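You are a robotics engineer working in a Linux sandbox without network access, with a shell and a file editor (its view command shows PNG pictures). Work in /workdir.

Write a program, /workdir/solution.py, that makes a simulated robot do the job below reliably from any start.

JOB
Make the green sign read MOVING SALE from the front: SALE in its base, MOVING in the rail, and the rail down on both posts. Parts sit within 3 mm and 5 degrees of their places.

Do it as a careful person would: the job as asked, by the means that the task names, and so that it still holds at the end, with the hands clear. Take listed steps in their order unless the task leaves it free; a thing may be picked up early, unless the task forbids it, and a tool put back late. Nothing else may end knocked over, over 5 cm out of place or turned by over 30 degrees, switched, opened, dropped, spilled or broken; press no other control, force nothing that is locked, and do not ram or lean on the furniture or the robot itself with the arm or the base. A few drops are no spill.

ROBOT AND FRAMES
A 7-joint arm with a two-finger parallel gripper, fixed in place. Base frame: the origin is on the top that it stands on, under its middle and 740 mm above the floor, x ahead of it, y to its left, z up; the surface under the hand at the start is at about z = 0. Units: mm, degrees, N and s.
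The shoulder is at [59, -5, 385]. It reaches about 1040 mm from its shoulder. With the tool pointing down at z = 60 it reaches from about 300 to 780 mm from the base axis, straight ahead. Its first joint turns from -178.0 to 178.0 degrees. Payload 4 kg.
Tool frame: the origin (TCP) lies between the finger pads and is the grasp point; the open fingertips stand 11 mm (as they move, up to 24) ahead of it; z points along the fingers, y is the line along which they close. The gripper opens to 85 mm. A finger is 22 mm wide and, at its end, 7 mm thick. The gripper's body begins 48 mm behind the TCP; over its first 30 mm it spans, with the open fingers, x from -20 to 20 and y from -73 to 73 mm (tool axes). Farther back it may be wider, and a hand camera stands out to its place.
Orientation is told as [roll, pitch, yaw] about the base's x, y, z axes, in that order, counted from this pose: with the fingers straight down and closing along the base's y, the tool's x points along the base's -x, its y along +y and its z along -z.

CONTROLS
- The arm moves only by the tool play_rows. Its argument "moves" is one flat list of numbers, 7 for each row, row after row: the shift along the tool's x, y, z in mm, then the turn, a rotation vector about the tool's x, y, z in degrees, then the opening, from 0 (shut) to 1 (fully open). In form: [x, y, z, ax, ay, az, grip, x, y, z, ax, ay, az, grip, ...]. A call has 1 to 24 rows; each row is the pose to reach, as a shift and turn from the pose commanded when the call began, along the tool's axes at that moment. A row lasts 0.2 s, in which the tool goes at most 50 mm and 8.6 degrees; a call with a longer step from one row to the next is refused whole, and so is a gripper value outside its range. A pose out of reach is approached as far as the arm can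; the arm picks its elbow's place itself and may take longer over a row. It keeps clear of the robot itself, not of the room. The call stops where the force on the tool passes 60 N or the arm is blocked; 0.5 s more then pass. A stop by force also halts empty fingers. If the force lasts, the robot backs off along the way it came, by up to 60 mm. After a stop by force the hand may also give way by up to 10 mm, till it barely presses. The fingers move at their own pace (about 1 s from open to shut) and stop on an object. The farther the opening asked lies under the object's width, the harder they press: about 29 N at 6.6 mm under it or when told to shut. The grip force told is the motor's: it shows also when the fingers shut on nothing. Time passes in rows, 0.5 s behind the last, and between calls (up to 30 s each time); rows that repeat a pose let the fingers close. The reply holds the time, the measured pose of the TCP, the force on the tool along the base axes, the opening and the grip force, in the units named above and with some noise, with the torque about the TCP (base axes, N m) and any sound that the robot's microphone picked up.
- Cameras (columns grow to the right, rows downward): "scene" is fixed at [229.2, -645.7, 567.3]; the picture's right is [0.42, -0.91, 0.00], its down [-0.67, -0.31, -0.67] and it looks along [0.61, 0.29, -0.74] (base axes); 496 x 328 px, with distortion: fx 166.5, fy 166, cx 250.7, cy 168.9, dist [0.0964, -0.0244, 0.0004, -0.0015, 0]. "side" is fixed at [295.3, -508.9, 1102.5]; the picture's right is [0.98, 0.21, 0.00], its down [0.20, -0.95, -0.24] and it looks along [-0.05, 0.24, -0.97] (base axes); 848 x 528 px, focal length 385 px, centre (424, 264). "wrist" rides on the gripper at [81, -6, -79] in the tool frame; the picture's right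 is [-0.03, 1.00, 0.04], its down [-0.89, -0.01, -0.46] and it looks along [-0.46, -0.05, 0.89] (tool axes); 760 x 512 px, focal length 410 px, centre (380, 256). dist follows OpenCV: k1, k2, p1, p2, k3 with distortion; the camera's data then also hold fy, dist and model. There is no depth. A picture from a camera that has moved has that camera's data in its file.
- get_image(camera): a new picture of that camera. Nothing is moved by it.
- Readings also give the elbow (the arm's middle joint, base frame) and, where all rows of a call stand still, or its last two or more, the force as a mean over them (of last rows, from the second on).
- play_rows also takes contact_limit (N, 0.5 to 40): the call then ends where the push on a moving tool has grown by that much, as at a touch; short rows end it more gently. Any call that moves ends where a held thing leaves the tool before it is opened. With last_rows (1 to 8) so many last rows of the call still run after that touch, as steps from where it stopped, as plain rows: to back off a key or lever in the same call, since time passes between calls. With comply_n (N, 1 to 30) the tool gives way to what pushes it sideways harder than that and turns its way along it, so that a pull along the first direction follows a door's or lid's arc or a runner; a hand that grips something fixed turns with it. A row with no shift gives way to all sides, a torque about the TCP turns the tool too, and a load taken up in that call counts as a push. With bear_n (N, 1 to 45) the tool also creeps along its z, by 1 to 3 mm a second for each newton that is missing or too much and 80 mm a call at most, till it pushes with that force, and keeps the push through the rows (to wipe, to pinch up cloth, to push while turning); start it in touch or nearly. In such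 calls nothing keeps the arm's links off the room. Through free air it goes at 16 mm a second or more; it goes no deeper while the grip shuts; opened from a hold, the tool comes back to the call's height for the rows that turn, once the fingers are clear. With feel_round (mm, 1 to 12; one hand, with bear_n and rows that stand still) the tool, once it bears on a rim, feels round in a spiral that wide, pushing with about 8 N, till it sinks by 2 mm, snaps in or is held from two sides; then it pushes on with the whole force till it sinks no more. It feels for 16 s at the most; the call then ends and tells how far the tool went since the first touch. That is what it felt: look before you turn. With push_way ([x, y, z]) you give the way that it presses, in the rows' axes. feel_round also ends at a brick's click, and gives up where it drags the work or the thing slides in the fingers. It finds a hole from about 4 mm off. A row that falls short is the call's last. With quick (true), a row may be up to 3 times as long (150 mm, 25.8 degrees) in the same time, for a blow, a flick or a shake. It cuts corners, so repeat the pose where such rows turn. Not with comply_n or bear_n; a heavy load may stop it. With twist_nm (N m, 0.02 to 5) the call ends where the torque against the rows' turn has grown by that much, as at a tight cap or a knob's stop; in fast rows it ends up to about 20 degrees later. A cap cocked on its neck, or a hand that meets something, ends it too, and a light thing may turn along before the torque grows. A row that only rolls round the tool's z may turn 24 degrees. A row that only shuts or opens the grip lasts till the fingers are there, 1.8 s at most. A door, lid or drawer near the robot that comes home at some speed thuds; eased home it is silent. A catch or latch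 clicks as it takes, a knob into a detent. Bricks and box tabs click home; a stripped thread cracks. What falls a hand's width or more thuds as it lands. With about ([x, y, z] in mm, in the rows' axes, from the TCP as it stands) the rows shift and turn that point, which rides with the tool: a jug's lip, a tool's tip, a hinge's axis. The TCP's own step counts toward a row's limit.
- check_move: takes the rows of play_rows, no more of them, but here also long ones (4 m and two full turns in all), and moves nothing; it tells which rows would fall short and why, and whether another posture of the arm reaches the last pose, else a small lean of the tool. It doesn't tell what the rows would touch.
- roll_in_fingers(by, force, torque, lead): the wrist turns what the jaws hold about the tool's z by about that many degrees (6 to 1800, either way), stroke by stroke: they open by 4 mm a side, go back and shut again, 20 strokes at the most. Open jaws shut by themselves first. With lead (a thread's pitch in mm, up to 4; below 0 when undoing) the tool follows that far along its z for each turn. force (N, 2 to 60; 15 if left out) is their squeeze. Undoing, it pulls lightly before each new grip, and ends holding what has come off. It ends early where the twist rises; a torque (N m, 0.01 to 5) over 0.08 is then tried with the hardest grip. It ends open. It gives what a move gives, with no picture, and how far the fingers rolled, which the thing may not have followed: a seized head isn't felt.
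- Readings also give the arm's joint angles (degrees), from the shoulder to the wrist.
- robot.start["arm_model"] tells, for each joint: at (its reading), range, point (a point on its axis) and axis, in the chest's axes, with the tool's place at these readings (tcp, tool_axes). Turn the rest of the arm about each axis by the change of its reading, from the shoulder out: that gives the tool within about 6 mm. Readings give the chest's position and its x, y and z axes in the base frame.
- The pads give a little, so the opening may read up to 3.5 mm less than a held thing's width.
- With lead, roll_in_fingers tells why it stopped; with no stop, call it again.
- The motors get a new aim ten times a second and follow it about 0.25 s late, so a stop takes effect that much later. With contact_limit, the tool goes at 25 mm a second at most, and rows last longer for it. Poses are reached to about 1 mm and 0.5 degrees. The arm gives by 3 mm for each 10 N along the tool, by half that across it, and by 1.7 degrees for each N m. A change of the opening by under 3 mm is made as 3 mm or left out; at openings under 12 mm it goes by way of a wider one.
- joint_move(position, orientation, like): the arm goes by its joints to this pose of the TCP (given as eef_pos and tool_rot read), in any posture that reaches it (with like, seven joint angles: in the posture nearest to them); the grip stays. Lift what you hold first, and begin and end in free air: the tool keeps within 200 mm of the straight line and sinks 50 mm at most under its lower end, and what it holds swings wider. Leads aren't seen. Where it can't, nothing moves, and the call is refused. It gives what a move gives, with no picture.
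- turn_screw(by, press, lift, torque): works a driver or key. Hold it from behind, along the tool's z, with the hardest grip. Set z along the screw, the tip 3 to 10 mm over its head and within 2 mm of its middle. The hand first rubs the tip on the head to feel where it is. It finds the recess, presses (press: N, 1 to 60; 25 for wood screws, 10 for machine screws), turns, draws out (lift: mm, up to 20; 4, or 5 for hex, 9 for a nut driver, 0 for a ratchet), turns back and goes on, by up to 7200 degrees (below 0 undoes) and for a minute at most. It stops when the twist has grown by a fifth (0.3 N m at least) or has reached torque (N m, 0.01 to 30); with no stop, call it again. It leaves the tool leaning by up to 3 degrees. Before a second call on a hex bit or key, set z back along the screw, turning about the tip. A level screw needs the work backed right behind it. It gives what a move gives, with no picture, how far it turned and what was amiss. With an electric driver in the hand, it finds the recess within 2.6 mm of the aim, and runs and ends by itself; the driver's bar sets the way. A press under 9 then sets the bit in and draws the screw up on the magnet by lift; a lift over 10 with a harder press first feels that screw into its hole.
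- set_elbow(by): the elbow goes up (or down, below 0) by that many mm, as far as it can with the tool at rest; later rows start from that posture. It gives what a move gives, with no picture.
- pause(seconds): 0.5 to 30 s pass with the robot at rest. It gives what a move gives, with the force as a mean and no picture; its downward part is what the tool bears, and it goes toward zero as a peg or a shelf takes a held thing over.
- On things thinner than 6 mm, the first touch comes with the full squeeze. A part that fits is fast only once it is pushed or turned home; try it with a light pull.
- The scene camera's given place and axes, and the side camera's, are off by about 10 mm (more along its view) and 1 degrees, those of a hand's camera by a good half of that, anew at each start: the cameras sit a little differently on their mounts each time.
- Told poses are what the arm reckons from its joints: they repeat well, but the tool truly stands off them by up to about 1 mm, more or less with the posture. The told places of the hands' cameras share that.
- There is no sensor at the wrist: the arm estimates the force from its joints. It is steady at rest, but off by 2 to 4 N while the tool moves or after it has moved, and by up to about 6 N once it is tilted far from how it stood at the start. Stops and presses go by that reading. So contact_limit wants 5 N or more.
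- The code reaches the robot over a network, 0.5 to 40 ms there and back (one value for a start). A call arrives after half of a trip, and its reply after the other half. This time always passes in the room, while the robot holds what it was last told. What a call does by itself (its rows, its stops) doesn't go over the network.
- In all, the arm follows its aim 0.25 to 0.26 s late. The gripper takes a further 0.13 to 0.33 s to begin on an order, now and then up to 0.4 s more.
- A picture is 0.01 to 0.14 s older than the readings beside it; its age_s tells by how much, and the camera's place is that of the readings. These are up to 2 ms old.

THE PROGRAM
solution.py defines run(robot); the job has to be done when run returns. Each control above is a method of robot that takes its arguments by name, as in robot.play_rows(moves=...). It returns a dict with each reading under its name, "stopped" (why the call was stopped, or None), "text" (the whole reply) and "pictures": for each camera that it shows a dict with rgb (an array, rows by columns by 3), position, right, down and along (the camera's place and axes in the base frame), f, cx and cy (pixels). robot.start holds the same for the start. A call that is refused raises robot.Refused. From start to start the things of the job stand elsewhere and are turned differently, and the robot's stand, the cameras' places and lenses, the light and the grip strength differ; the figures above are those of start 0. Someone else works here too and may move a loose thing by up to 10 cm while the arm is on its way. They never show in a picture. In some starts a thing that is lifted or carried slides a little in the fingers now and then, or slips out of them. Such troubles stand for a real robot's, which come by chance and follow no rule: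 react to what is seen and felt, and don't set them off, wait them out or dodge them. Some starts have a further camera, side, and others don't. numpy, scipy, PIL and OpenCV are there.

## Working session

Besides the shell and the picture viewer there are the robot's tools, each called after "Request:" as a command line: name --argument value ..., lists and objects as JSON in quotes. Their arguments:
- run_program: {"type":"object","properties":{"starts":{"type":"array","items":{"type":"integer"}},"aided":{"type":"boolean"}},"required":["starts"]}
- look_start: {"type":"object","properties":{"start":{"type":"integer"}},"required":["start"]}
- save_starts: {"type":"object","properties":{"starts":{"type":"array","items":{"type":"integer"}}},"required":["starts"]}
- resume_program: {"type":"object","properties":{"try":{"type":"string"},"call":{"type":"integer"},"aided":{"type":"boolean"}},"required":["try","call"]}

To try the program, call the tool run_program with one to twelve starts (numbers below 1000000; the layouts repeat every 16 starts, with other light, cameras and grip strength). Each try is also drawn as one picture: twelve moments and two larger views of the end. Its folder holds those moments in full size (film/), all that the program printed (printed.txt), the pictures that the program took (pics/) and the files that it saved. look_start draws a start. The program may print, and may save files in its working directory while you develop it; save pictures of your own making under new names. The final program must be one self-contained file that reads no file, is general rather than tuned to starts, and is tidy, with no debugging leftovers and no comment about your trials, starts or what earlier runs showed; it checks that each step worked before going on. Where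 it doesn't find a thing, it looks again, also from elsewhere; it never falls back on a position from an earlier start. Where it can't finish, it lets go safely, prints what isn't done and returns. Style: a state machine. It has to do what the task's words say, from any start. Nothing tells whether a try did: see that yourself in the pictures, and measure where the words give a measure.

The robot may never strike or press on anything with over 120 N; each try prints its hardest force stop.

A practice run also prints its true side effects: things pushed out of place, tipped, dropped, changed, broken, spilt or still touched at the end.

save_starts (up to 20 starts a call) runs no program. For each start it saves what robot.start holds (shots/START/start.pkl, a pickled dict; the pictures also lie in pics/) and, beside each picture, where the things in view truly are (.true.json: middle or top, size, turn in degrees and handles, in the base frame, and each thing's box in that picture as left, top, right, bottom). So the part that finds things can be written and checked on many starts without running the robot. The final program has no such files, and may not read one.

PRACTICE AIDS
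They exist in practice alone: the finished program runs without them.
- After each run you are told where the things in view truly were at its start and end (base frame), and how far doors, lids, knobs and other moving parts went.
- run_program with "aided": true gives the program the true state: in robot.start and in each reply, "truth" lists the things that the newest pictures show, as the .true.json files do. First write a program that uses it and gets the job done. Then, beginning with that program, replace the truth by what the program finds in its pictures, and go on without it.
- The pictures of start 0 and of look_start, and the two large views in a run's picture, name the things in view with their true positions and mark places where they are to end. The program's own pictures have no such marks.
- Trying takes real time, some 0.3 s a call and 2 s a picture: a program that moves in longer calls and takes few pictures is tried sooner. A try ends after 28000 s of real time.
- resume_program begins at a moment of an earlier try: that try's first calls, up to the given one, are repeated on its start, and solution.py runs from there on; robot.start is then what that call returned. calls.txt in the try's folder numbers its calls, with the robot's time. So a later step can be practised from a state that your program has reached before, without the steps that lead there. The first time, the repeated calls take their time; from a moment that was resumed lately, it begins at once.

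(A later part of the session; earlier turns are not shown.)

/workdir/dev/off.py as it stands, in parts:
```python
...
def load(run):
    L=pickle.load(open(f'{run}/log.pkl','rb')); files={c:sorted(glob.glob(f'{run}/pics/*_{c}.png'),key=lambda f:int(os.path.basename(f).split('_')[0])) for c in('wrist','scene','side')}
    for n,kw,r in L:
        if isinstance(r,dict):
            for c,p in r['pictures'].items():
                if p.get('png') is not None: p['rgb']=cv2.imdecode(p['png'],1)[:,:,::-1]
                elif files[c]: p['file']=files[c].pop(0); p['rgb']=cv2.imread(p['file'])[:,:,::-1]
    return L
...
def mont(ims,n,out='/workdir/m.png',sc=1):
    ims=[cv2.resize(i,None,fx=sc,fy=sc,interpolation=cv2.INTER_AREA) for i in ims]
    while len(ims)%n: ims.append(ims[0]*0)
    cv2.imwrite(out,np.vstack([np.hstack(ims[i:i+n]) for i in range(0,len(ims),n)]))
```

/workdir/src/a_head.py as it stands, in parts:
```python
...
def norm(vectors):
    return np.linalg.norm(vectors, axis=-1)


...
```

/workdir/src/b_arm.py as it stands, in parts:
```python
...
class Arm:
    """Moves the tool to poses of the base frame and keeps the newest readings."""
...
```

Request:
run_program --starts '[0,1,2,4,5,6,7,8,9,10,11,12]' --aided true

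```text
start 0: the program ran to its end; ended at 487 s after 280 calls; force stops 0; side effects: none; picture: runs/013_start0/film.png
truly, at the start (base frame, mm): sign rail middle [200.0, -349.0, 11.0], turned -87.0 degrees; letter tile middle [472.0, -620.0, 46.0], turned -89.0 degrees; letter tile middle [442.0, 70.0, 46.0], turned 134.0 degrees; letter tile middle [308.0, 41.0, 46.0], turned 87.0 degrees; letter tile middle [298.0, -687.0, 46.0], turned 67.0 degrees; letter tile middle [487.0, 23.0, 46.0], turned 134.0 degrees; letter tile middle [304.0, -24.0, 46.0], turned 87.0 degrees; letter tile middle [323.0, -627.0, 46.0], turned -116.0 degrees; letter tile middle [476.0, -685.0, 46.0], turned 93.0 degrees; letter tile middle [469.0, -554.0, 46.0], turned 97.0 degrees; letter tile middle [397.0, 117.0, 46.0], turned 134.0 degrees; sign base middle [348.0, -312.0, 69.0], turned -92.0 degrees
truly, at the end (base frame, mm): sign rail middle [347.0, -312.0, 114.0], turned -92.0 degrees; letter tile middle [351.0, -228.0, 54.0], turned -93.0 degrees; letter tile middle [349.0, -284.0, 54.0], turned -93.0 degrees; letter tile middle [347.0, -340.0, 54.0], turned -93.0 degrees; letter tile middle [345.0, -395.0, 54.0], turned -93.0 degrees; letter tile middle [354.0, -173.0, 150.0], turned -92.0 degrees; letter tile middle [351.0, -228.0, 150.0], turned -93.0 degrees; letter tile middle [349.0, -284.0, 150.0], turned -92.0 degrees; letter tile middle [346.0, -340.0, 150.0], turned -92.0 degrees; letter tile middle [344.0, -395.0, 150.0], turned -93.0 degrees; letter tile middle [342.0, -450.0, 150.0], turned -92.0 degrees; sign base middle [348.0, -312.0, 69.0], turned -92.0 degrees; tile rack middle [310.0, -657.0, 11.0], turned -112.0 degrees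; tile rack middle [472.0, -620.0, 11.0], turned -87.0 degrees
DONE
real 596 s cpu 11 s

start 1: the program ran to its end; ended at 285 s after 176 calls; force stops 0; side effects: sign rail is still touched; picture: runs/013_start1/film.png
truly, at the start (base frame, mm): sign rail middle [295.0, 36.0, 4.0], turned -148.0 degrees; letter tile middle [212.0, -403.0, 39.0], turned 53.0 degrees; letter tile middle [711.0, -13.0, 39.0], turned 38.0 degrees; letter tile middle [598.0, 249.0, 39.0], turned 64.0 degrees; letter tile middle [40.0, -240.0, 39.0], turned 42.0 degrees; letter tile middle [660.0, -53.0, 39.0], turned 38.0 degrees; letter tile middle [569.0, 190.0, 39.0], turned 64.0 degrees; letter tile middle [88.0, -196.0, 39.0], turned -137.0 degrees; letter tile middle [172.0, -455.0, 39.0], turned -128.0 degrees; letter tile middle [251.0, -351.0, 39.0], turned 52.0 degrees; letter tile middle [762.0, 28.0, 39.0], turned 38.0 degrees; sign base middle [405.0, -84.0, 61.0], turned -141.0 degrees
truly, at the end (base frame, mm): sign rail middle [294.0, -260.0, 458.0], turned 132.0 degrees; letter tile middle [469.0, -32.0, 47.0], turned -141.0 degrees; letter tile middle [427.0, -67.0, 47.0], turned -141.0 degrees; letter tile middle [384.0, -102.0, 47.0], turned -141.0 degrees; letter tile middle [342.0, -136.0, 47.0], turned -141.0 degrees; letter tile middle [660.0, -53.0, 39.0], turned 38.0 degrees; letter tile middle [569.0, 190.0, 39.0], turned 64.0 degrees; letter tile middle [88.0, -196.0, 39.0], turned -137.0 degrees; letter tile middle [172.0, -455.0, 39.0], turned -128.0 degrees; letter tile middle [251.0, -351.0, 39.0], turned 52.0 degrees; letter tile middle [762.0, 28.0, 39.0], turned 38.0 degrees
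EXC seat_rail Trouble('a part is no longer where it was')
real 377 s cpu 10 s

start 2: the program ran to its end; ended at 416 s after 254 calls; force stops 0; side effects: sign v is still touched; picture: runs/013_start2/film.png
truly, at the start (base frame, mm): sign rail middle [344.0, 116.0, 2.0], turned -141.0 degrees; letter tile middle [310.0, -322.0, 35.0], turned 41.0 degrees; letter tile middle [733.0, 105.0, 35.0], turned 38.0 degrees; letter tile middle [561.0, 374.0, 35.0], turned 26.0 degrees; letter tile middle [233.0, -241.0, 35.0], turned 41.0 degrees; letter tile middle [684.0, 67.0, 35.0], turned 38.0 degrees; letter tile middle [506.0, 347.0, 35.0], turned 26.0 degrees; letter tile middle [279.0, -200.0, 35.0], turned 41.0 degrees; letter tile middle [260.0, -358.0, 35.0], turned 38.0 degrees; letter tile middle [359.0, -285.0, 35.0], turned 36.0 degrees; letter tile middle [781.0, 143.0, 35.0], turned 38.0 degrees; sign base middle [473.0, 31.0, 56.0], turned -130.0 degrees; tile rack middle [310.0, -322.0, 2.0], turned -144.0 degrees; tile rack middle [256.0, -221.0, 2.0], turned -139.0 degrees
truly, at the end (base frame, mm): sign rail middle [474.0, 33.0, 99.0], turned -130.0 degrees; letter tile middle [525.0, 93.0, 43.0], turned -130.0 degrees; letter tile middle [490.0, 53.0, 43.0], turned -130.0 degrees; letter tile middle [457.0, 12.0, 43.0], turned -130.0 degrees; letter tile middle [424.0, -27.0, 43.0], turned -130.0 degrees; letter tile middle [558.0, 134.0, 132.0], turned -130.0 degrees; letter tile middle [524.0, 93.0, 132.0], turned -130.0 degrees; letter tile middle [299.0, 266.0, 438.0], turned -132.0 degrees; letter tile middle [260.0, -358.0, 35.0], turned 38.0 degrees; letter tile middle [359.0, -285.0, 35.0], turned 36.0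 degrees; letter tile middle [781.0, 143.0, 35.0], turned 38.0 degrees
EXC seat_tile Trouble('the part does not go in')
real 557 s cpu 10 s

start 4: the program ran to its end; ended at 436 s after 249 calls; force stops 0; side effects: none; picture: runs/013_start4/film.png
truly, at the start (base frame, mm): sign rail middle [326.0, -59.0, 6.0], turned -45.0 degrees; letter tile middle [769.0, -141.0, 40.0], turned 155.0 degrees; letter tile middle [323.0, 312.0, 40.0], turned 147.0 degrees; letter tile middle [143.0, 250.0, 40.0], turned 180.0 degrees; letter tile middle [573.0, -267.0, 40.0], turned 119.0 degrees; letter tile middle [377.0, 278.0, 40.0], turned 147.0 degrees; letter tile middle [207.0, 249.0, 40.0], turned 180.0 degrees; letter tile middle [543.0, -211.0, 40.0], turned 119.0 degrees; letter tile middle [829.0, -163.0, 40.0], turned 159.0 degrees; letter tile middle [710.0, -119.0, 40.0], turned 159.0 degrees; letter tile middle [270.0, 346.0, 40.0], turned 147.0 degrees; tile rack middle [323.0, 312.0, 6.0], turned -33.0 degrees; sign base middle [408.0, 46.0, 62.0], turned -45.0 degrees; tile rack middle [175.0, 250.0, 6.0], turned 0.0 degrees
truly, at the end (base frame, mm): sign rail middle [408.0, 47.0, 106.0], turned -45.0 degrees; letter tile middle [351.0, 103.0, 48.0], turned -44.0 degrees; letter tile middle [389.0, 65.0, 48.0], turned -45.0 degrees; letter tile middle [427.0, 28.0, 48.0], turned -45.0 degrees; letter tile middle [465.0, -10.0, 48.0], turned -45.0 degrees; letter tile middle [311.0, 141.0, 140.0], turned -44.0 degrees; letter tile middle [350.0, 104.0, 140.0], turned -45.0 degrees; letter tile middle [389.0, 66.0, 140.0], turned -44.0 degrees; letter tile middle [427.0, 29.0, 140.0], turned -45.0 degrees; letter tile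 middle [710.0, -119.0, 40.0], turned 159.0 degrees; letter tile middle [270.0, 346.0, 40.0], turned 147.0 degrees
EXC fetch_rail Trouble('no grasp is within reach')
real 548 s cpu 11 s

start 5: the program ran to its end; ended at 457 s after 267 calls; force stops 0; side effects: sign n is still touched; picture: runs/013_start5/film.png
truly, at the start (base frame, mm): sign rail middle [380.0, 240.0, 8.0], turned 60.0 degrees; letter tile middle [313.0, -268.0, 43.0], turned 71.0 degrees; letter tile middle [731.0, 278.0, 43.0], turned 86.0 degrees; letter tile middle [630.0, 387.0, 43.0], turned 90.0 degrees; letter tile middle [221.0, -188.0, 43.0], turned 48.0 degrees; letter tile middle [726.0, 213.0, 43.0], turned 86.0 degrees; letter tile middle [629.0, 322.0, 43.0], turned 90.0 degrees; letter tile middle [264.0, -140.0, 43.0], turned -136.0 degrees; letter tile middle [292.0, -329.0, 43.0], turned 71.0 degrees; letter tile middle [335.0, -206.0, 43.0], turned -109.0 degrees; letter tile middle [735.0, 343.0, 43.0], turned 86.0 degrees; sign base middle [461.0, 37.0, 65.0], turned -129.0 degrees; tile rack middle [630.0, 355.0, 8.0], turned -90.0 degrees
truly, at the end (base frame, mm): sign rail middle [462.0, 37.0, 110.0], turned 51.0 degrees; letter tile middle [514.0, 101.0, 51.0], turned -129.0 degrees; letter tile middle [479.0, 58.0, 51.0], turned -129.0 degrees; letter tile middle [444.0, 16.0, 51.0], turned -129.0 degrees; letter tile middle [410.0, -27.0, 51.0], turned -129.0 degrees; letter tile middle [550.0, 145.0, 146.0], turned -129.0 degrees; letter tile middle [514.0, 102.0, 146.0], turned -129.0 degrees; letter tile middle [480.0, 59.0, 146.0], turned -129.0 degrees; letter tile middle [445.0, 16.0, 146.0], turned -129.0 degrees; letter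 tile middle [320.0, -290.0, 447.0], turned 132.0 degrees; letter tile middle [735.0, 343.0, 43.0], turned 86.0 degrees
EXC seat_tile Trouble('a part is no longer where it was')
real 565 s cpu 11 s

start 6: the program ran to its end; ended at 535 s after 310 calls; force stops 0; side effects: none; picture: runs/013_start6/film.png
truly, at the start (base frame, mm): sign rail middle [301.0, 48.0, 5.0], turned -136.0 degrees; letter tile middle [184.0, -402.0, 41.0], turned 3.0 degrees; letter tile middle [702.0, 42.0, 41.0], turned 23.0 degrees; letter tile middle [614.0, 254.0, 41.0], turned 41.0 degrees; letter tile middle [98.0, -253.0, 41.0], turned 76.0 degrees; letter tile middle [641.0, 16.0, 41.0], turned 23.0 degrees; letter tile middle [564.0, 211.0, 41.0], turned 41.0 degrees; letter tile middle [113.0, -189.0, 41.0], turned 76.0 degrees; letter tile middle [119.0, -405.0, 41.0], turned 3.0 degrees; letter tile middle [250.0, -399.0, 41.0], turned 4.0 degrees; letter tile middle [763.0, 67.0, 41.0], turned 23.0 degrees; tile rack middle [184.0, -402.0, 5.0], turned -177.0 degrees; tile rack middle [105.0, -221.0, 5.0], turned -104.0 degrees
truly, at the end (base frame, mm): sign rail middle [402.0, -59.0, 109.0], turned -135.0 degrees; letter tile middle [462.0, 2.0, 49.0], turned -134.0 degrees; letter tile middle [423.0, -38.0, 49.0], turned -135.0 degrees; letter tile middle [384.0, -78.0, 49.0], turned -135.0 degrees; letter tile middle [344.0, -117.0, 49.0], turned -135.0 degrees; letter tile middle [500.0, 40.0, 145.0], turned -135.0 degrees; letter tile middle [462.0, 1.0, 145.0], turned -135.0 degrees; letter tile middle [422.0, -39.0, 145.0], turned -136.0 degrees; letter tile middle [383.0, -78.0, 145.0], turned -135.0 degrees; letter tile middle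 [343.0, -118.0, 145.0], turned -135.0 degrees; letter tile middle [303.0, -158.0, 145.0], turned -135.0 degrees
EXC fetch_rail Trouble('no grasp is within reach')
real 656 s cpu 11 s

start 7: the program ran to its end; ended at 289 s after 172 calls; force stops 0; side effects: sign e is still touched; picture: runs/013_start7/film.png
truly, at the start (base frame, mm): sign rail middle [324.0, 163.0, 9.0], turned -136.0 degrees; letter tile middle [428.0, -189.0, 45.0], turned 57.0 degrees; letter tile middle [708.0, 300.0, 45.0], turned 43.0 degrees; letter tile middle [558.0, 418.0, 45.0], turned 78.0 degrees; letter tile middle [232.0, -208.0, 45.0], turned 56.0 degrees; letter tile middle [660.0, 255.0, 45.0], turned 43.0 degrees; letter tile middle [544.0, 354.0, 45.0], turned 78.0 degrees; letter tile middle [269.0, -154.0, 45.0], turned 53.0 degrees; letter tile middle [393.0, -244.0, 45.0], turned 57.0 degrees; letter tile middle [464.0, -134.0, 45.0], turned 57.0 degrees; letter tile middle [755.0, 345.0, 45.0], turned 43.0 degrees; tile rack middle [551.0, 386.0, 9.0], turned -102.0 degrees; sign base middle [441.0, 75.0, 67.0], turned -129.0 degrees; tile rack middle [708.0, 300.0, 9.0], turned -137.0 degrees
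truly, at the end (base frame, mm): sign rail middle [324.0, 163.0, 9.0], turned -136.0 degrees; letter tile middle [495.0, 141.0, 53.0], turned -129.0 degrees; letter tile middle [460.0, 99.0, 53.0], turned -129.0 degrees; letter tile middle [425.0, 55.0, 53.0], turned -129.0 degrees; letter tile middle [318.0, 288.0, 438.0], turned -132.0 degrees; letter tile middle [660.0, 255.0, 45.0], turned 43.0 degrees; letter tile middle [544.0, 354.0, 45.0], turned 78.0 degrees; letter tile middle [269.0, -154.0, 45.0], turned 53.0 degrees; letter tile middle [393.0, -244.0, 45.0], turned 57.0 degrees; letter tile middle [464.0, -134.0, 45.0], turned 57.0 degrees; letter tile middle [755.0, 345.0, 45.0], turned 43.0 degrees
EXC seat_tile Trouble('the part does not go in')
real 377 s cpu 9 s

start 8: the program ran to its end; ended at 459 s after 267 calls; force stops 0; side effects: none; picture: runs/013_start8/film.png
truly, at the start (base frame, mm): sign rail middle [383.0, 175.0, 8.0], turned -130.0 degrees; letter tile middle [400.0, -203.0, 42.0], turned 65.0 degrees; letter tile middle [704.0, 292.0, 42.0], turned 34.0 degrees; letter tile middle [642.0, 413.0, 42.0], turned 35.0 degrees; letter tile middle [209.0, -190.0, 42.0], turned 48.0 degrees; letter tile middle [652.0, 256.0, 42.0], turned 34.0 degrees; letter tile middle [590.0, 377.0, 42.0], turned 35.0 degrees; letter tile middle [252.0, -142.0, 42.0], turned 45.0 degrees; letter tile middle [373.0, -261.0, 42.0], turned 67.0 degrees; letter tile middle [427.0, -146.0, 42.0], turned 69.0 degrees; letter tile middle [757.0, 328.0, 42.0], turned 34.0 degrees; sign base middle [453.0, 67.0, 64.0], turned -134.0 degrees; tile rack middle [616.0, 395.0, 8.0], turned -145.0 degrees; tile rack middle [704.0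, 292.0, 8.0], turned -146.0 degrees
truly, at the end (base frame, mm): sign rail middle [453.0, 66.0, 108.0], turned -134.0 degrees; letter tile middle [509.0, 125.0, 50.0], turned -134.0 degrees; letter tile middle [472.0, 86.0, 50.0], turned -134.0 degrees; letter tile middle [434.0, 47.0, 50.0], turned -134.0 degrees; letter tile middle [396.0, 8.0, 50.0], turned -134.0 degrees; letter tile middle [547.0, 163.0, 142.0], turned -134.0 degrees; letter tile middle [509.0, 125.0, 142.0], turned -134.0 degrees; letter tile middle [472.0, 85.0, 142.0], turned -134.0 degrees; letter tile middle [434.0, 47.0, 142.0], turned -134.0 degrees; letter tile middle [397.0, 8.0, 142.0], turned -135.0 degrees; letter tile middle [359.0, -31.0, 142.0], turned -134.0 degrees; sign base middle [453.0, 67.0, 64.0], turned -134.0 degrees; tile rack middle [400.0, -203.0, 8.0], turned -115.0 degrees; tile rack middle [230.0, -166.0, 8.0], turned -132.0 degrees
DONE
real 558 s cpu 11 s

start 9: the program ran to its end; ended at 507 s after 275 calls; force stops 0; side effects: none; picture: runs/013_start9/film.png
truly, at the start (base frame, mm): sign rail middle [306.0, 99.0, 7.0], turned 52.0 degrees; letter tile middle [114.0, -426.0, 41.0], turned 47.0 degrees; letter tile middle [599.0, 84.0, 41.0], turned 53.0 degrees; letter tile middle [577.0, 205.0, 41.0], turned 50.0 degrees; letter tile middle [-3.0, -258.0, 41.0], turned 47.0 degrees; letter tile middle [561.0, 34.0, 41.0], turned 53.0 degrees; letter tile middle [537.0, 157.0, 41.0], turned 50.0 degrees; letter tile middle [40.0, -212.0, 41.0], turned 47.0 degrees; letter tile middle [71.0, -473.0, 41.0], turned 47.0 degrees; letter tile middle [157.0, -380.0, 41.0], turned 47.0 degrees; letter tile middle [638.0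, 134.0, 41.0], turned 49.0 degrees; tile rack middle [557.0, 181.0, 7.0], turned -130.0 degrees; tile rack middle [599.0, 84.0, 7.0], turned -127.0 degrees
truly, at the end (base frame, mm): sign rail middle [333.0, -111.0, 106.0], turned 47.0 degrees; letter tile middle [387.0, -52.0, 49.0], turned -133.0 degrees; letter tile middle [351.0, -91.0, 49.0], turned -133.0 degrees; letter tile middle [314.0, -130.0, 49.0], turned -133.0 degrees; letter tile middle [278.0, -170.0, 49.0], turned -133.0 degrees; letter tile middle [424.0, -13.0, 141.0], turned -133.0 degrees; letter tile middle [388.0, -52.0, 141.0], turned -133.0 degrees; letter tile middle [352.0, -91.0, 141.0], turned -133.0 degrees; letter tile middle [315.0, -130.0, 141.0], turned -133.0 degrees; letter tile middle [279.0, -169.0, 141.0], turned -134.0 degrees; letter tile middle [242.0, -208.0, 141.0], turned -133.0 degrees; sign base middle [332.0, -111.0, 63.0], turned -133.0 degrees; tile rack middle [18.0, -235.0, 7.0], turned -133.0 degrees; tile rack middle [114.0, -426.0, 7.0], turned -133.0 degrees
DONE
real 610 s cpu 11 s

start 10: the program ran to its end; ended at 186 s after 107 calls; force stops 0; side effects: none; picture: runs/013_start10/film.png
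truly, at the start (base frame, mm): sign rail middle [337.0, -131.0, 4.0], turned -31.0 degrees; letter tile middle [819.0, -109.0, 38.0], turned 131.0 degrees; letter tile middle [291.0, 382.0, 38.0], turned 135.0 degrees; letter tile middle [166.0, 214.0, 38.0], turned 143.0 degrees; letter tile middle [634.0, -301.0, 38.0], turned 122.0 degrees; letter tile middle [336.0, 338.0, 38.0], turned 135.0 degrees; letter tile middle [216.0, 176.0, 38.0], turned 147.0 degrees; letter tile middle [600.0, -248.0, 38.0], turned 122.0 degrees; letter tile middle [860.0, -156.0, 38.0], turned -52.0 degrees; letter tile middle [777.0, -62.0, 38.0], turned 133.0 degrees; letter tile middle [247.0, 426.0, 38.0], turned -44.0 degrees; sign base middle [474.0, 30.0, 59.0], turned -38.0 degrees; tile rack middle [819.0, -109.0, 4.0], turned -49.0 degrees; tile rack middle [617.0, -275.0, 4.0], turned -58.0 degrees; tile rack middle [191.0, 195.0, 4.0], turned -37.0 degrees
truly, at the end (base frame, mm): sign rail middle [337.0, -131.0, 4.0], turned -31.0 degrees; letter tile middle [411.0, 79.0, 45.0], turned -38.0 degrees; letter tile middle [291.0, 382.0, 38.0], turned 135.0 degrees; letter tile middle [166.0, 214.0, 38.0], turned 143.0 degrees; letter tile middle [634.0, -301.0, 38.0], turned 122.0 degrees; letter tile middle [336.0, 338.0, 38.0], turned 135.0 degrees; letter tile middle [216.0, 176.0, 38.0], turned 147.0 degrees; letter tile middle [600.0, -248.0, 38.0], turned 122.0 degrees; letter tile middle [860.0, -156.0, 38.0], turned -52.0 degrees; letter tile middle [777.0, -62.0, 38.0], turned 133.0 degrees; letter tile middle [247.0, 426.0, 38.0], turned -44.0 degrees
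EXC fetch_tile Trouble('the arm was stopped (stopped in row 2: the held thing left the tool; the commanded pose is now the measured one)')
real 183 s cpu 9 s

start 11: the program ran to its end; ended at 494 s after 276 calls; force stops 0; side effects: none; picture: runs/013_start11/film.png
truly, at the start (base frame, mm): sign rail middle [89.0, 339.0, 9.0], turned -91.0 degrees; letter tile middle [434.0, -66.0, 45.0], turned 75.0 degrees; letter tile middle [475.0, 604.0, 45.0], turned 77.0 degrees; letter tile middle [264.0, 709.0, 45.0], turned 120.0 degrees; letter tile middle [322.0, -53.0, 45.0], turned 83.0 degrees; letter tile middle [460.0, 540.0, 45.0], turned 77.0 degrees; letter tile middle [292.0, 650.0, 45.0], turned 116.0 degrees; letter tile middle [331.0, 13.0, 45.0], turned -101.0 degrees; letter tile middle [417.0, -129.0, 45.0], turned 75.0 degrees; letter tile middle [452.0, -3.0, 45.0], turned 75.0 degrees; letter tile middle [490.0, 668.0, 45.0], turned 77.0 degrees; sign base middle [313.0, 302.0, 68.0], turned -91.0 degrees; tile rack middle [278.0, 679.0, 9.0], turned -64.0 degrees
truly, at the end (base frame, mm): sign rail middle [313.0, 302.0, 113.0], turned -91.0 degrees; letter tile middle [314.0, 386.0, 53.0], turned -91.0 degrees; letter tile middle [313.0, 331.0, 53.0], turned -91.0 degrees; letter tile middle [313.0, 275.0, 53.0], turned -91.0 degrees; letter tile middle [311.0, 219.0, 53.0], turned -91.0 degrees; letter tile middle [315.0, 441.0, 149.0], turned -91.0 degrees; letter tile middle [314.0, 386.0, 149.0], turned -91.0 degrees; letter tile middle [313.0, 329.0, 149.0], turned -91.0 degrees; letter tile middle [312.0, 274.0, 149.0], turned -91.0 degrees; letter tile middle [311.0, 218.0, 149.0], turned -91.0 degrees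; letter tile middle [310.0, 162.0, 149.0], turned -91.0 degrees; sign base middle [313.0, 302.0, 68.0], turned -91.0 degrees; tile rack middle [326.0, -20.0, 9.0], turned -97.0 degrees; tile rack middle [434.0, -66.0, 9.0], turned -105.0 degrees
DONE
real 603 s cpu 11 s

start 12: the program ran to its end; ended at 388 s after 226 calls; force stops 0; side effects: sign i is still touched; picture: runs/013_start12/film.png
truly, at the start (base frame, mm): sign rail middle [376.0, -98.0, 3.0], turned -48.0 degrees; letter tile middle [807.0, -212.0, 37.0], turned 130.0 degrees; letter tile middle [339.0, 303.0, 37.0], turned 131.0 degrees; letter tile middle [196.0, 258.0, 37.0], turned 146.0 degrees; letter tile middle [695.0, -303.0, 37.0], turned 160.0 degrees; letter tile middle [380.0, 256.0, 37.0], turned 131.0 degrees; letter tile middle [247.0, 224.0, 37.0], turned 146.0 degrees; letter tile middle [637.0, -282.0, 37.0], turned 160.0 degrees; letter tile middle [847.0, -259.0, 37.0], turned 130.0 degrees; letter tile middle [767.0, -165.0, 37.0], turned 130.0 degrees; letter tile middle [299.0, 349.0, 37.0], turned 131.0 degrees; sign base middle [485.0, 9.0, 58.0], turned -42.0 degrees; tile rack middle [666.0, -293.0, 3.0], turned -20.0 degrees; tile rack middle [807.0, -212.0, 3.0], turned -50.0 degrees
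truly, at the end (base frame, mm): sign rail middle [486.0, 10.0, 100.0], turned -42.0 degrees; letter tile middle [427.0, 62.0, 44.0], turned -42.0 degrees; letter tile middle [466.0, 27.0, 44.0], turned -42.0 degrees; letter tile middle [505.0, -8.0, 44.0], turned -42.0 degrees; letter tile middle [544.0, -42.0, 44.0], turned -42.0 degrees; letter tile middle [387.0, 98.0, 134.0], turned -42.0 degrees; letter tile middle [427.0, 62.0, 134.0], turned -42.0 degrees; letter tile middle [466.0, 28.0, 134.0], turned -42.0 degrees; letter tile middle [836.0, -256.0, 287.0], turned 130.0 degrees; letter tile middle [767.0, -165.0, 37.0], turned 130.0 degrees; letter tile middle [299.0, 349.0, 37.0], turned 131.0 degrees; tile rack middle [807.0, -212.0, 3.0], turned -50.0 degrees; tile rack middle [666.0, -293.0, 3.0], turned -20.0 degrees
EXC seat_tile Refused('it found no way there; nothing moved')
real 493 s cpu 10 s
```

```bash
cd /workdir; for s in 1 2 4 5 6 7 10 12; do echo "=== $s"; grep -v 'stopped in row.*changed by as much' runs/013_start$s/notes.txt | grep -v '^  File\|^    \|^Traceback' | tail -22 | cut -c1-190; done
```

```text
=== 1
111   confirm 430.0 0.97 [0.   0.27 0.25] [ 0.   -0.   -0.02]
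111   load 0.92 [ 1.04 -0.02 -0.83] [ 0.    0.83 -0.  ] y -0.08 11.5
113   lower 0 0 [-0.12  0.04  0.16] [ 1.85 -0.74  9.8 ] False
114   load 0.95 [ 1.11  0.   -0.52] [-0.   -0.58 -0.01] y -0.06 11.5
117   grasp cost 1.152 6
117 TILE E 206.1 [-107.89   46.12    0.    129.22  -24.51   24.15   -5.65] [-10.45  45.91   0.   121.31  31.66  29.83  19.84] lean -20.0
122   confirm 132.0 1.00 [ 0.35 -0.12  0.02] [0.   0.   0.07]
127   load 0.82 [ 0.01 -0.12 -0.04] [ 0.07 -0.   -0.05] y 0.08 11.9
134   confirm 430.0 0.93 [-0.3  -0.08  0.06] [-0.   -0.   -0.02]
134   load 0.84 [ 0.31 -0.04 -0.12] [-0.02  0.1   0.02] y 0.05 11.5
136   lower 0 0 [0.46 0.36 0.27] [-1.44 -1.92  7.2 ] False
137   load 0.69 [ 0.74  0.01 -0.47] [-0.01  0.29 -0.  ] y 0.09 11.5
140   grasp cost 1.01 6
140 RAIL 239.8 [ 16.34  54.59   0.   125.11  15.9   20.29   0.24] lean -20.0
144   confirm 420.0 0.89 [-0.32 -0.5   0.03] [ 0.   -0.    0.09]
149   load 0.50 [-0.62 -0.34  0.12] [ 0.01 -0.   -0.03] y -0.48 33.6
150   out -20.0 20.0
154   load 0.57 [-0.58  0.07 -0.07] [0.   0.53 0.01] y -0.4 33.6
154   confirm 430.0 0.00 [0. 0. 0.] [ 0. -0.  0.]
154 EXC Traceback (most recent call last):
<run_path>.Trouble: a part is no longer where it was

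=== 2
190   grasp cost 1.504 14
190 TILE V 321.3 [-58.36  45.74   0.   134.83 -82.62  14.92   2.18] [13.4  42.59  0.   95.2  10.87 54.85 29.3 ] lean -15.0
194   confirm 132.0 1.00 [-0.03  0.37 -0.16] [-0.   -0.   -0.04]
199   load 0.76 [1.   0.35 0.03] [-0.02 -0.    0.11] y -0.09 11.2
206   confirm 420.0 0.60 [-0.91 -0.   -0.05] [ 0.  -0.   0.2]
206   load 0.70 [ 0.8  -0.   -0.41] [-0.03 -0.99  0.03] y -0.1 11.2
208   lower 0 0 [ 2.24  0.5  11.24] [ 1.83 -1.73  2.2 ] True
210   lower 1.6 0 [ 1.33  0.01 11.05] [ 1.49 -1.62  3.3 ] True
212   lower -1.6 0 [-0.42  0.39 11.15] [ 4.57 -1.26  4.4 ] True
214   lower 0 1.4 [-0.06  0.61 11.13] [ 2.98 -1.55  1.5 ] True
216   lower 0 -1.4 [-0.46 -0.16 11.12] [2.61 0.62 1.8 ] True
218   lower 3.2 0 [ 1.66 -0.47 10.82] [ 0.12 -1.08  1.6 ] True
220   lower -3.2 0 [-0.93  0.28 11.38] [ 3.64 -3.74  2.4 ] True
222   lower 1.6 1.4 [-0.43  1.1  10.91] [ 0.86 -1.5   2.5 ] True
224   lower -1.6 1.4 [-0.82  0.99 11.02] [ 1.35 -2.39  2.4 ] True
226   lower 1.6 -1.4 [ 1.7  -0.33 10.85] [ 0.31 -2.09  1.8 ] True
228   lower -1.6 -1.4 [-0.3  -0.55 10.74] [2.43 0.99 2.7 ] True
230   lower 4.8 0 [ 1.58 -0.4  10.61] [-2.01 -0.24  0.9 ] True
232   lower -4.8 0 [-1.12 -0.52 11.11] [ 4.29 -2.8   3.2 ] True
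232 EXC Traceback (most recent call last):
<run_path>.Trouble: the part does not go in

=== 4
181   lower 0 0 [0.53 0.34 0.02] [-0.99  0.15  7.9 ] False
182   load 0.90 [-0.79 -0.01 -0.22] [0.   0.14 0.01] y 0.22 11.6
185   grasp cost 0.002 26
185 TILE V 327.4 [-23.69  53.78   0.    89.47  -0.    36.75 142.25] [ 11.31  26.8    0.   125.58   0.01  27.61 -55.86] lean -0.0
188   confirm 132.0 1.00 [-0.62 -0.11 -0.01] [-0.   0.   0.1]
193   load 0.80 [ 0.24 -0.29  0.02] [-0.04  0.01 -0.03] y 0.13 11.6
199   confirm 420.0 0.88 [-0.08 -0.26 -0.04] [ 0.   -0.   -0.13]
199   load 0.94 [ 0.09 -0.03  0.24] [ 0.05  0.56 -0.01] y 0.15 11.6
201   lower 0 0 [0.07 0.33 0.14] [-1.06 -0.49  7.8 ] False
202   load 0.94 [-0.01 -0.03  0.44] [ 0.05  0.77 -0.01] y 0.15 11.6
205   grasp cost 0.589 9
205 TILE I 364.8 [-11.01  76.93   0.    33.38   3.    54.92 -10.91] [ -4.03  35.53   0.   109.08 -13.19  47.64 149.31] lean 15.0
208   confirm 198.0 0.99 [ 0.19 -0.   -0.13] [ 0.   -0.    0.07]
213   load 0.94 [0.21 0.05 0.02] [ 0.17  0.01 -0.08] y 0.23 11.6
219   confirm 420.0 0.63 [-1.93 -0.02 -0.04] [-0.   -0.    0.19]
219   load 0.94 [-0.19 -0.03  0.09] [ 0.   -0.15  0.01] y 0.19 11.6
221   lower 0 0 [-0.25 -0.28 11.56] [ 1.16 -4.32 -0.6 ] True
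223   lower 1.6 0 [ 2.44  0.77 -0.06] [ 4.08 -2.58  4.6 ] False
224   load 0.84 [-0.07 -0.    0.24] [ 0.01 -0.31 -0.  ] y 0.22 11.6
227 EXC Traceback (most recent call last):
<run_path>.Trouble: no grasp is within reach

=== 5
193   confirm 132.0 1.00 [ 0.78  0.25 -0.06] [-0. -0.  0.]
198   load 0.81 [ 0.03 -0.32 -0.02] [0.12 0.01 0.01] y -0.05 11.7
204   confirm 420.0 0.76 [-0.78 -0.25 -0.05] [ 0.    0.   -0.13]
204   load 0.88 [-0.19  0.   -0.82] [-0.01  0.17 -0.  ] y -0.06 11.7
206   lower 0 0 [-0.21  0.17  0.54] [ 0.52 -1.12  8.6 ] False
207   load 0.88 [-0.26 -0.02 -0.52] [-0.02  0.32 -0.01] y -0.04 11.7
210   grasp cost 0.0 26
210 TILE I 374.5 [-54.68  45.01   0.   115.36  -0.    19.64 -54.42] [  2.55  29.95   0.   116.02  -0.    34.02  48.42] lean -0.0
214   confirm 198.0 0.99 [ 0.26 -0.33  0.09] [-0.  0. -0.]
219   load 0.84 [-0.61  0.32  0.01] [ 0.2  -0.01  0.01] y 0.24 11.7
225   confirm 420.0 0.65 [-0.    0.07  0.02] [-0.   -0.    0.28]
225   load 0.85 [-0.16 -0.02  0.53] [-0.03  0.46  0.01] y 0.22 11.7
227   lower 0 0 [0.42 0.32 0.07] [ 0.69 -1.5   7.1 ] False
228   load 0.71 [-0.44  0.01 -0.6 ] [-0.01  0.26  0.  ] y 0.24 11.7
231   grasp cost 0.112 24
231 TILE N 408.6 [-41.05  43.05   0.   124.7  -18.39  14.85 129.83] [ -8.1   26.09   0.   124.95  -9.6   26.73  67.84] lean 5.0
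234   confirm 198.0 1.00 [-0.73 -0.09  0.09] [-0.    0.    0.01]
239   load 0.90 [0.37 0.38 0.02] [-0.24  0.03  0.02] y -0.04 11.7
245   confirm 420.0 0.51 [0.01 0.77 0.02] [-0.   -0.   -0.62]
245 EXC Traceback (most recent call last):
<run_path>.Trouble: a part is no longer where it was

=== 6
245   load 0.70 [-0.    0.01 -0.01] [ 0.04 -0.01 -0.02] y 0.2 12.1
251   confirm 420.0 0.89 [ 0.05  0.41 -0.  ] [-0.    0.   -0.01]
251   load 0.77 [-0.37 -0.01  0.13] [-0.    0.66  0.02] y 0.19 12.1
253   lower 0 0 [1.47 0.12 0.02] [ 2.7  -1.39  8.  ] False
254   load 0.79 [-0.08 -0.    0.21] [-0.   -0.62  0.01] y 0.2 12.1
257   grasp cost 0.31 14
257 TILE G 451.1 [ 4.79 71.02  0.   45.21 -1.81 59.03 18.96] [ -27.24   23.2     0.    131.94   10.59   26.81 -117.71] lean 5.0
260   confirm 198.0 1.00 [-0.2   0.44 -0.15] [-0.    0.   -0.02]
265   load 0.71 [-0.28  0.3  -0.01] [-0.08  0.02 -0.  ] y 0.34 12.1
271   confirm 420.0 0.88 [ 4.79 -0.26 -0.03] [0.   0.   0.27]
271   load 0.73 [-0.06  0.   -0.1 ] [ 0.02 -0.01  0.01] y 0.34 12.1
273   lower 0 0 [-0.34  0.19 11.5 ] [ 0.28  0.   -0.4 ] True
275   lower 1.6 0 [ 2.14 -0.16 11.3 ] [-0.78 -0.07  0.  ] True
277   lower -1.6 0 [-1.29 -0.28 11.6 ] [ 1.49 -1.06 -0.4 ] True
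279   lower 0 1.4 [-0.3  1.6 11.4] [-0.14  0.28  0.8 ] True
281   lower 0 -1.4 [ 0.37 -1.51 11.2 ] [ 0.14 -0.42  0.3 ] True
283   lower 3.2 0 [ 3.69 -0.44 11.2 ] [0.42 0.14 1.  ] True
285   lower -3.2 0 [-3.67  0.17 -0.2 ] [ 0.   -1.56  7.  ] False
286   load 0.68 [ 0.39 -0.01  0.3 ] [ 0.02 -0.79  0.01] y 0.35 12.1
289 EXC Traceback (most recent call last):
<run_path>.Trouble: no grasp is within reach

=== 7
106   grasp cost 1.268 13
106 TILE E 185.8 [-65.62  43.32   0.   133.97 -50.98  16.56  -8.15] [ 11.02  44.42   0.   118.3   19.36  30.28  22.36] lean -15.0
111   confirm 132.0 1.00 [ 0.61  0.08 -0.13] [0.   0.   0.03]
116   load 0.76 [0.2  0.18 0.03] [-0.05 -0.01  0.02] y -0.24 12.1
123   confirm 430.0 0.90 [ 0.05 -0.51  0.23] [ 0.   -0.    0.01]
123   load 0.55 [ 0.04 -0.04 -0.36] [-0.    0.24  0.02] y -0.27 12.1
125   lower 0 0 [ 1.26 -0.29  7.31] [-1.34  0.72  3.8 ] True
127   lower 1.6 0 [1.1  0.43 7.3 ] [-1.14  1.26  0.5 ] True
129   lower -1.6 0 [0.26 0.07 7.61] [2.59 2.21 1.7 ] True
131   lower 0 1.4 [-0.27  0.71  7.79] [1.59 0.89 1.5 ] True
133   lower 0 -1.4 [-0.52  0.09  7.6 ] [3.22 1.43 4.1 ] True
135   lower 3.2 0 [ 0.67 -0.2   7.17] [-3.08 -0.8  -0.4 ] True
137   lower -3.2 0 [-0.12 -0.01  7.22] [2.64 1.99 0.5 ] True
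139   lower 1.6 1.4 [-0.03  0.65  7.  ] [-1.72 -0.74  2.6 ] True
141   lower -1.6 1.4 [-0.15  1.4   7.  ] [-1.05  0.19  0.7 ] True
143   lower 1.6 -1.4 [ 0.62 -0.09  6.9 ] [1.62 0.53 0.7 ] True
145   lower -1.6 -1.4 [-0.56 -0.73  7.  ] [3.73 3.5  2.1 ] True
147   lower 4.8 0 [ 0.94 -0.83  6.9 ] [-1.14 -0.02  0.8 ] True
149   lower -4.8 0 [-1.48 -0.32  7.63] [2.92 0.04 0.8 ] True
149 EXC Traceback (most recent call last):
<run_path>.Trouble: the part does not go in

=== 10
35   confirm 198.0 0.87 [-0.4   0.38  0.06] [-0.    0.   -0.05]
40   confirm 132.0 1.00 [-0.1   0.53  0.04] [-0.   -0.    0.19]
44   confirm 198.0 0.98 [-0.21  1.    0.15] [-0.    0.   -0.07]
48   confirm 198.0 1.00 [-0.25 -0.36 -0.05] [-0.   -0.    0.01]
53   confirm 198.0 1.00 [-0.25 -0.43 -0.06] [-0.    0.    0.02]
53 [('E', 0.97), ('V', 0.98), ('S', 0.98), ('N', 0.96), ('O', 0.97), ('L', 0.98), ('M', 0.96), ('A', 0.98), ('G', 0.96), ('I', 0.98)]
53   grasp cost 0.594 16
53 TILE S 101.2 [ -3.81  77.28   0.    33.06  12.22  59.47 129.93] [  4.04  47.11   0.   112.75 -18.53  32.83 -25.02] lean -15.0
57   confirm 198.0 1.00 [-0.15 -0.23 -0.17] [ 0.   -0.    0.05]
62   load 0.82 [-2.    0.58  0.02] [-0.02 -0.02 -0.01] y -0.03 11.3
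68   confirm 430.0 0.85 [0.8  0.25 0.07] [ 0.    0.   -0.03]
68   load 0.92 [ 1.26 -0.05  0.43] [ 0.03 -0.03 -0.01] y 0.02 11.3
70   lower 0 0 [-1.58 -0.08 -0.41] [-1.91 -0.97  8.3 ] False
71   load 0.96 [ 1.16 -0.06  0.4 ] [ 0.03 -0.04 -0.01] y 0.02 11.3
74   grasp cost 0.0 28
74 TILE A 137.8 [  58.77   48.32    0.    106.82    0.     24.85 -103.41] [  6.79  44.54   0.   116.73  -0.    18.73 135.5 ] lean -0.0
78   confirm 198.0 1.00 [ 0.43 -0.53 -0.03] [ 0.   -0.    0.02]
83   load 0.98 [-0.13 -0.31  0.02] [-0.03 -0.01  0.21] y 0.16 11.6
85       >> stopped in row 2: the held thing left the tool; the commanded pose is now the measured one
85 EXC Traceback (most recent call last):
<run_path>.Trouble: the arm was stopped (stopped in row 2: the held thing left the tool; the commanded pose is now the measured one)

=== 12
186   confirm 420.0 0.88 [ 1.37 -0.23 -0.04] [ 0. -0.  0.]
186   load 0.78 [ 0.13 -0.01 -0.1 ] [ 0.01 -0.44  0.02] y 0.02 11.2
188   lower 0 0 [-0.12  0.03  0.43] [-1.51 -1.61  7.4 ] False
189   load 0.88 [ 0.21 -0.03  0.02] [ 0.01 -0.32  0.01] y 0.04 11.2
192   grasp cost 0.0 15
192 TILE V 336.9 [-26.    65.88   0.    58.95  -0.    55.16   6.25] [  3.96  33.48   0.   112.75  -0.01  33.77 134.47] lean -0.0
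195   confirm 132.0 1.00 [ 0.46  0.15 -0.14] [-0.    0.   -0.12]
200   load 0.69 [-0.59  0.09 -0.  ] [ 0.02 -0.    0.15] y 0.26 11.2
206   confirm 420.0 0.71 [-0.84  0.24 -0.07] [-0.    0.    0.03]
206   load 0.84 [ 0.37  0.   -0.65] [-0.01  0.99 -0.01] y 0.27 11.2
208   lower 0 0 [0.56 0.12 0.63] [ 1.08 -4.39  6.  ] False
209   load 0.80 [ 0.23 -0.    0.01] [ 0.   -0.34 -0.01] y 0.26 11.2
212   grasp cost 2.022 6
212 TILE I 369.4 [-12.5   82.4    0.    24.83  18.43  53.83 134.39] [ -9.89  49.79   0.    82.6  -13.67  69.8  -24.39] lean -25.0
215   confirm 198.0 1.00 [-0.07  0.27 -0.32] [ 0.   -0.   -0.01]
220   load 0.93 [-1.62 -0.02  0.06] [ 0.26 -0.01  0.28] y 0.03 11.2
224       >> REFUSED joint_move it found no way there; nothing moved
224 EXC Traceback (most recent call last):
Refused: it found no way there; nothing moved

226       >> out of reach, approached as far as the arm can: row 2 (row 2: joint 4 at its end (1 is at the shoulder); short by 21.0 mm and 0.0 degrees)
226 EXC2 Trouble('the arm was stopped (out of reach)')
```

```bash
cd /workdir && cat > dev/anom.py <<'E'
"""list jumps in the truth: moved things, slides in the hand"""
import sys,pickle,numpy as np
from scipy.spatial.transform import Rotation as R
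np.set_printoptions(precision=1,suppress=True)
for run in sys.argv[1:]:
    L=pickle.load(open(run+'/log.pkl','rb')); print('==',run,len(L))
    last={}; held=None; racks=[]
    for i,(n,kw,r) in enumerate(L):
        if not isinstance(r,dict) or 'truth' not in r: continue
        T=r['truth']
        holding='eef_pos' in r and r['grip_force']>10 and r['finger_gap']>5
        for t in T:
            c=np.array(t['centre'])
            if t['name'] in('sign base','sign rail'):
                k=t['name']
                if k in last and np.linalg.norm(c-last[k][0])>2.5 and abs(c[2]-last[k][0][2])<2 and not holding: print(i,n,k,'moved',last[k],'->',c,t['yaw'])
                last[k]=(c,t['yaw'],i)
            if t['name']=='tile rack':
                if not any(np.linalg.norm(c-x)<2.5 for x in racks):
                    racks.append(c)
                    if len(racks)>4: print(i,n,'rack new',c,t['yaw'],racks)
        if 'eef_pos' not in r: continue
        if holding:
            p=np.array(r['eef_pos']); M=R.from_euler('xyz',r['tool_rot'],degrees=True).as_matrix()
            name='sign rail' if r['finger_gap']>25 and r['finger_gap']<40 else 'letter tile'
            C=[t for t in T if t['name']==name]
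            if not C: continue
            t=min(C,key=lambda t:np.linalg.norm(t['centre']-p)); rel=M.T@(t['centre']-p)
            if held is not None and (np.linalg.norm(rel-held[0])>2.5 or abs(t['tilt']-held[1])>4): print(i,n,'t',r['time_s'],name,'in hand',held[0],'->',rel,'tilt',held[1],t['tilt'],'gap',r['finger_gap'],r['grip_force'],'z',p[2],r['tool_rot'])
            held=(rel,t['tilt'])
        else: held=None
        if 'left the tool' in r['text'] or 'sound' in r['text'] or 'hear' in r['text']: print(i,n,r['time_s'],r['text'].split('\n')[-2:],r['eef_pos'],r['finger_gap'],r['grip_force'])
E
python3 dev/anom.py runs/013_start*
```

```text
== runs/013_start0 281
107 joint_move t 177.9 letter tile in hand [ -8.   -0.4 -32.4] -> [ -8.3   0.3 -31.7] tilt 0 6 gap 12.0 28.6 z 253.8 [0.2, -14.0, 177.2]
108 joint_move t 180.6 letter tile in hand [ -8.3   0.3 -31.7] -> [ -8.9   0.1 -32.3] tilt 6 0 gap 12.0 28.6 z 253.4 [0.3, -19.9, 87.5]
271 joint_move t 470.7 letter tile in hand [ -1.6  -0.  -34.1] -> [ -2.    0.3 -33.4] tilt 0 6 gap 12.0 29.1 z 300.4 [-0.1, 1.1, -159.5]
272 joint_move t 476.4 letter tile in hand [ -2.    0.3 -33.4] -> [ -2.5   0.1 -33.3] tilt 6 0 gap 12.0 28.7 z 300.4 [0.1, -5.1, -92.8]
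== runs/013_start1 177
131 joint_move t 226.0 letter tile in hand [ -8.8  -0.6 -31.9] -> [ -8.9   0.3 -31.7] tilt 0 5 gap 11.5 32.6 z 245.9 [-0.1, -15.7, 131.0]
132 joint_move t 228.8 letter tile in hand [ -8.9   0.3 -31.7] -> [ -9.    0.5 -31.5] tilt 5 0 gap 11.5 32.9 z 245.7 [-0.2, -20.1, -140.6]
157 joint_move t 259.4 sign rail in hand [  0.8   0.6 -21.3] -> [  0.7  -0.2 -21.6] tilt 0 26 gap 33.6 32.6 z 360.3 [9.2, 4.8, 163.9]
158 joint_move t 261.6 sign rail in hand [  0.7  -0.2 -21.6] -> [  1.2   0.1 -21.2] tilt 26 50 gap 33.6 32.9 z 480.9 [0.2, 30.3, 108.4]
170 joint_move t 277.2 sign rail in hand [  1.   -0.5 -21.6] -> [  1.7   0.1 -21.4] tilt 50 26 gap 33.6 33.4 z 479.5 [-0.1, 6.3, -132.0]
== runs/013_start10 108
85 play_rows 153.6 ['chest axes: [[1.0, 0.0, 0.0], [0.0, 1.0, 0.0], [0.0, 0.0, 1.0]]', 'stopped in row 2: the held thing left the tool; the commanded pose is now the measured one'] [291.5, 382.2, 144.7] 0.0 21.5
== runs/013_start11 277
124 joint_move t 232.1 letter tile in hand [ -7.1  -0.1 -31.8] -> [ -6.6  -0.3 -32.3] tilt 0 6 gap 12.1 42.7 z 251.9 [0.0, -8.9, 176.0]
125 joint_move t 235.1 letter tile in hand [ -6.6  -0.3 -32.3] -> [ -6.9   0.3 -32.1] tilt 6 0 gap 12.1 42.9 z 251.8 [-0.1, -15.0, -90.7]
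== runs/013_start12 227
183 joint_move t 322.9 letter tile in hand [ -5.7   0.1 -30.9] -> [ -5.    0.7 -30.5] tilt 0 8 gap 11.2 31.8 z 278.9 [0.3, -7.2, -128.1]
184 joint_move t 326.3 letter tile in hand [ -5.    0.7 -30.5] -> [ -6.3   0.1 -30.1] tilt 8 0 gap 11.2 32.0 z 278.7 [0.1, -14.8, 138.0]
== runs/013_start2 255
122 joint_move t 204.9 letter tile in hand [ -5.4   0.2 -29.2] -> [ -6.1  -0.1 -29.1] tilt 0 7 gap 11.2 30.4 z 239.7 [-0.1, -8.2, 135.4]
123 joint_move t 208.1 letter tile in hand [ -6.1  -0.1 -29.1] -> [ -5.4   0.2 -29.6] tilt 7 0 gap 11.2 29.7 z 240.0 [0.2, -14.8, -130.2]
162 joint_move t 278.1 letter tile in hand [ -0.1  -0.1 -29.4] -> [ -0.4   0.1 -31.9] tilt 0 0 gap 11.2 29.4 z 247.9 [0.3, -0.1, -130.5]
203 joint_move t 341.6 letter tile in hand [ -5.5   0.  -29.6] -> [ -5.8  -0.3 -29.2] tilt 0 7 gap 11.2 30.2 z 275.7 [0.1, -7.9, 135.3]
204 joint_move t 344.9 letter tile in hand [ -5.8  -0.3 -29.2] -> [ -6.9  -0.2 -41.7] tilt 7 5 gap 11.2 29.7 z 276.1 [0.3, -15.0, -129.9]
236 joint_move t 391.9 letter tile in hand [ -8.5  -0.1 -39.8] -> [ -8.6   0.5 -39.8] tilt 1 45 gap 11.2 29.5 z 480.2 [0.0, 29.9, -108.1]
248 joint_move t 409.2 letter tile in hand [ -8.7  -0.5 -39.4] -> [ -7.8  -0.4 -40.9] tilt 45 18 gap 11.2 29.8 z 479.9 [0.1, 5.7, 131.8]
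== runs/013_start4 250
== runs/013_start5 268
122 joint_move t 219.2 letter tile in hand [ -8.8   0.4 -32.2] -> [ -9.    0.4 -32.1] tilt 0 7 gap 11.7 41.2 z 250.3 [0.2, -12.6, 139.7]
123 joint_move t 221.9 letter tile in hand [ -9.    0.4 -32.1] -> [ -8.4   0.4 -32.8] tilt 7 0 gap 11.7 40.8 z 250.7 [0.3, -19.9, -129.1]
248 joint_move t 431.4 letter tile in hand [  2.3   0.2 -33.3] -> [  2.8   0.  -32.9] tilt 0 15 gap 11.7 41.0 z 402.8 [8.2, 18.4, 170.8]
249 joint_move t 434.0 letter tile in hand [  2.8   0.  -32.9] -> [  1.6   0.5 -33.4] tilt 15 32 gap 11.7 40.8 z 479.7 [0.2, 36.9, 108.2]
261 joint_move t 449.2 letter tile in hand [  2.4   0.8 -33.5] -> [  1.7   0.5 -33.4] tilt 32 7 gap 11.7 40.7 z 480.0 [0.0, 12.7, -132.0]
== runs/013_start6 311
163 joint_move t 281.9 letter tile in hand [  1.2   0.1 -33.1] -> [ -1.3   0.3 -34. ] tilt 0 0 gap 12.1 37.6 z 263.0 [-0.3, 0.1, 45.5]
== runs/013_start7 173
119 play_rows t 203.8 letter tile in hand [ -6.9   0.  -32.3] -> [ -7.4  -0.1 -36.2] tilt 0 1 gap 12.1 29.2 z 252.9 [0.1, -15.1, 55.6]
121 joint_move t 209.2 letter tile in hand [ -8.   -0.3 -35.8] -> [ -7.5   0.2 -41.7] tilt 4 3 gap 12.1 29.8 z 252.2 [0.0, -15.0, -128.9]
125 play_rows t 214.8 letter tile in hand [ -8.5  -0.4 -42.1] -> [ -9.6   0.3 -40. ] tilt 3 0 gap 12.1 29.9 z 94.1 [0.2, -15.3, -128.8]
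153 joint_move t 262.1 letter tile in hand [ -8.7  -0.4 -39.6] -> [ -8.5   0.4 -40. ] tilt 1 25 gap 12.1 29.2 z 365.7 [8.8, 9.0, -117.9]
154 joint_move t 264.2 letter tile in hand [ -8.5   0.4 -40. ] -> [ -9.   -0.2 -40.2] tilt 25 49 gap 12.1 29.8 z 480.1 [-0.1, 34.4, -108.0]
166 joint_move t 281.9 letter tile in hand [ -7.9   0.3 -40.9] -> [ -6.6  -0.1 -43. ] tilt 47 21 gap 12.1 29.2 z 479.9 [0.0, 11.0, 131.9]
== runs/013_start8 268
119 joint_move t 201.3 letter tile in hand [ -9.2  -0.1 -29.1] -> [ -9.6   0.2 -29.5] tilt 0 7 gap 11.7 34.8 z 247.0 [0.2, -18.4, 136.7]
120 joint_move t 204.0 letter tile in hand [ -9.6   0.2 -29.5] -> [ -9.6  -0.2 -28.7] tilt 7 0 gap 11.7 34.4 z 247.1 [0.1, -25.0, -134.2]
== runs/013_start9 276
57 joint_move t 106.3 letter tile in hand [  2.2   0.1 -31.5] -> [  2.   -0.  -31.3] tilt 0 8 gap 11.6 29.9 z 247.2 [0.1, -3.0, 137.5]
58 joint_move t 113.7 letter tile in hand [  2.   -0.  -31.3] -> [  1.7   0.1 -32. ] tilt 8 0 gap 11.6 30.2 z 248.0 [0.1, 5.2, 47.3]
266 joint_move t 489.5 letter tile in hand [  2.3   0.6 -31.5] -> [  1.3   0.1 -31.1] tilt 0 7 gap 11.6 29.2 z 288.0 [-0.1, -2.4, 139.7]
267 joint_move t 496.4 letter tile in hand [  1.3   0.1 -31.1] -> [  2.2   0.  -31.3] tilt 7 0 gap 11.6 29.8 z 287.4 [0.1, 4.6, -133.5]
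```

```bash
cd /workdir && ls runs/013_start2/pics | tr '\n' ' ' | cut -c1-600; cat > /tmp/a.py <<'E'
exec(open('dev/off.py').read())
ims=[]
for run,calls in (('runs/013_start2',(199,206)),('runs/013_start7',(116,123)),('runs/013_start6',(265,271))):
    L=load(run)
    for c in calls: ims.append(L[c][2]['pictures']['wrist']['rgb'][:,:,::-1])
mont(ims,2,sc=0.85)
L=load('runs/013_start2')
class R: start=L[0][2]
a=Arm(R); print(a.upper,a.fore,a.hand,a.shoulder, R.start['arm_model']['range'])
E
python3 /tmp/a.py
```

```text
000_scene.json 000_scene.png 000_side.json 000_side.png 000_wrist.json 000_wrist.png 004_wrist.json 004_wrist.png 007_wrist.json 007_wrist.png 011_wrist.json 011_wrist.png 015_wrist.json 015_wrist.png 018_wrist.json 018_wrist.png 023_wrist.json 023_wrist.png 027_wrist.json 027_wrist.png 032_wrist.json 032_wrist.png 038_wrist.json 038_wrist.png 041_wrist.json 041_wrist.png 046_wrist.json 046_wrist.png 051_wrist.json 051_wrist.png 057_wrist.json 057_wrist.png 063_wrist.json 063_wrist.png 072_wrist.json 072_wrist.png 076_wrist.json 076_wrist.png 084_wrist.json 084_wrist.png 090_wrist.json 090_wri
420.8163257289337 314.4042938638084 309.50006462034867 [ 60.1  -0.1 385. ] [[-175.0, 175.0], [-126.0, 126.0], [-175.0, 175.0], [2.0, 145.0], [-175.0, 175.0], [-117.0, 117.0], [-175.0, 175.0]]
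```

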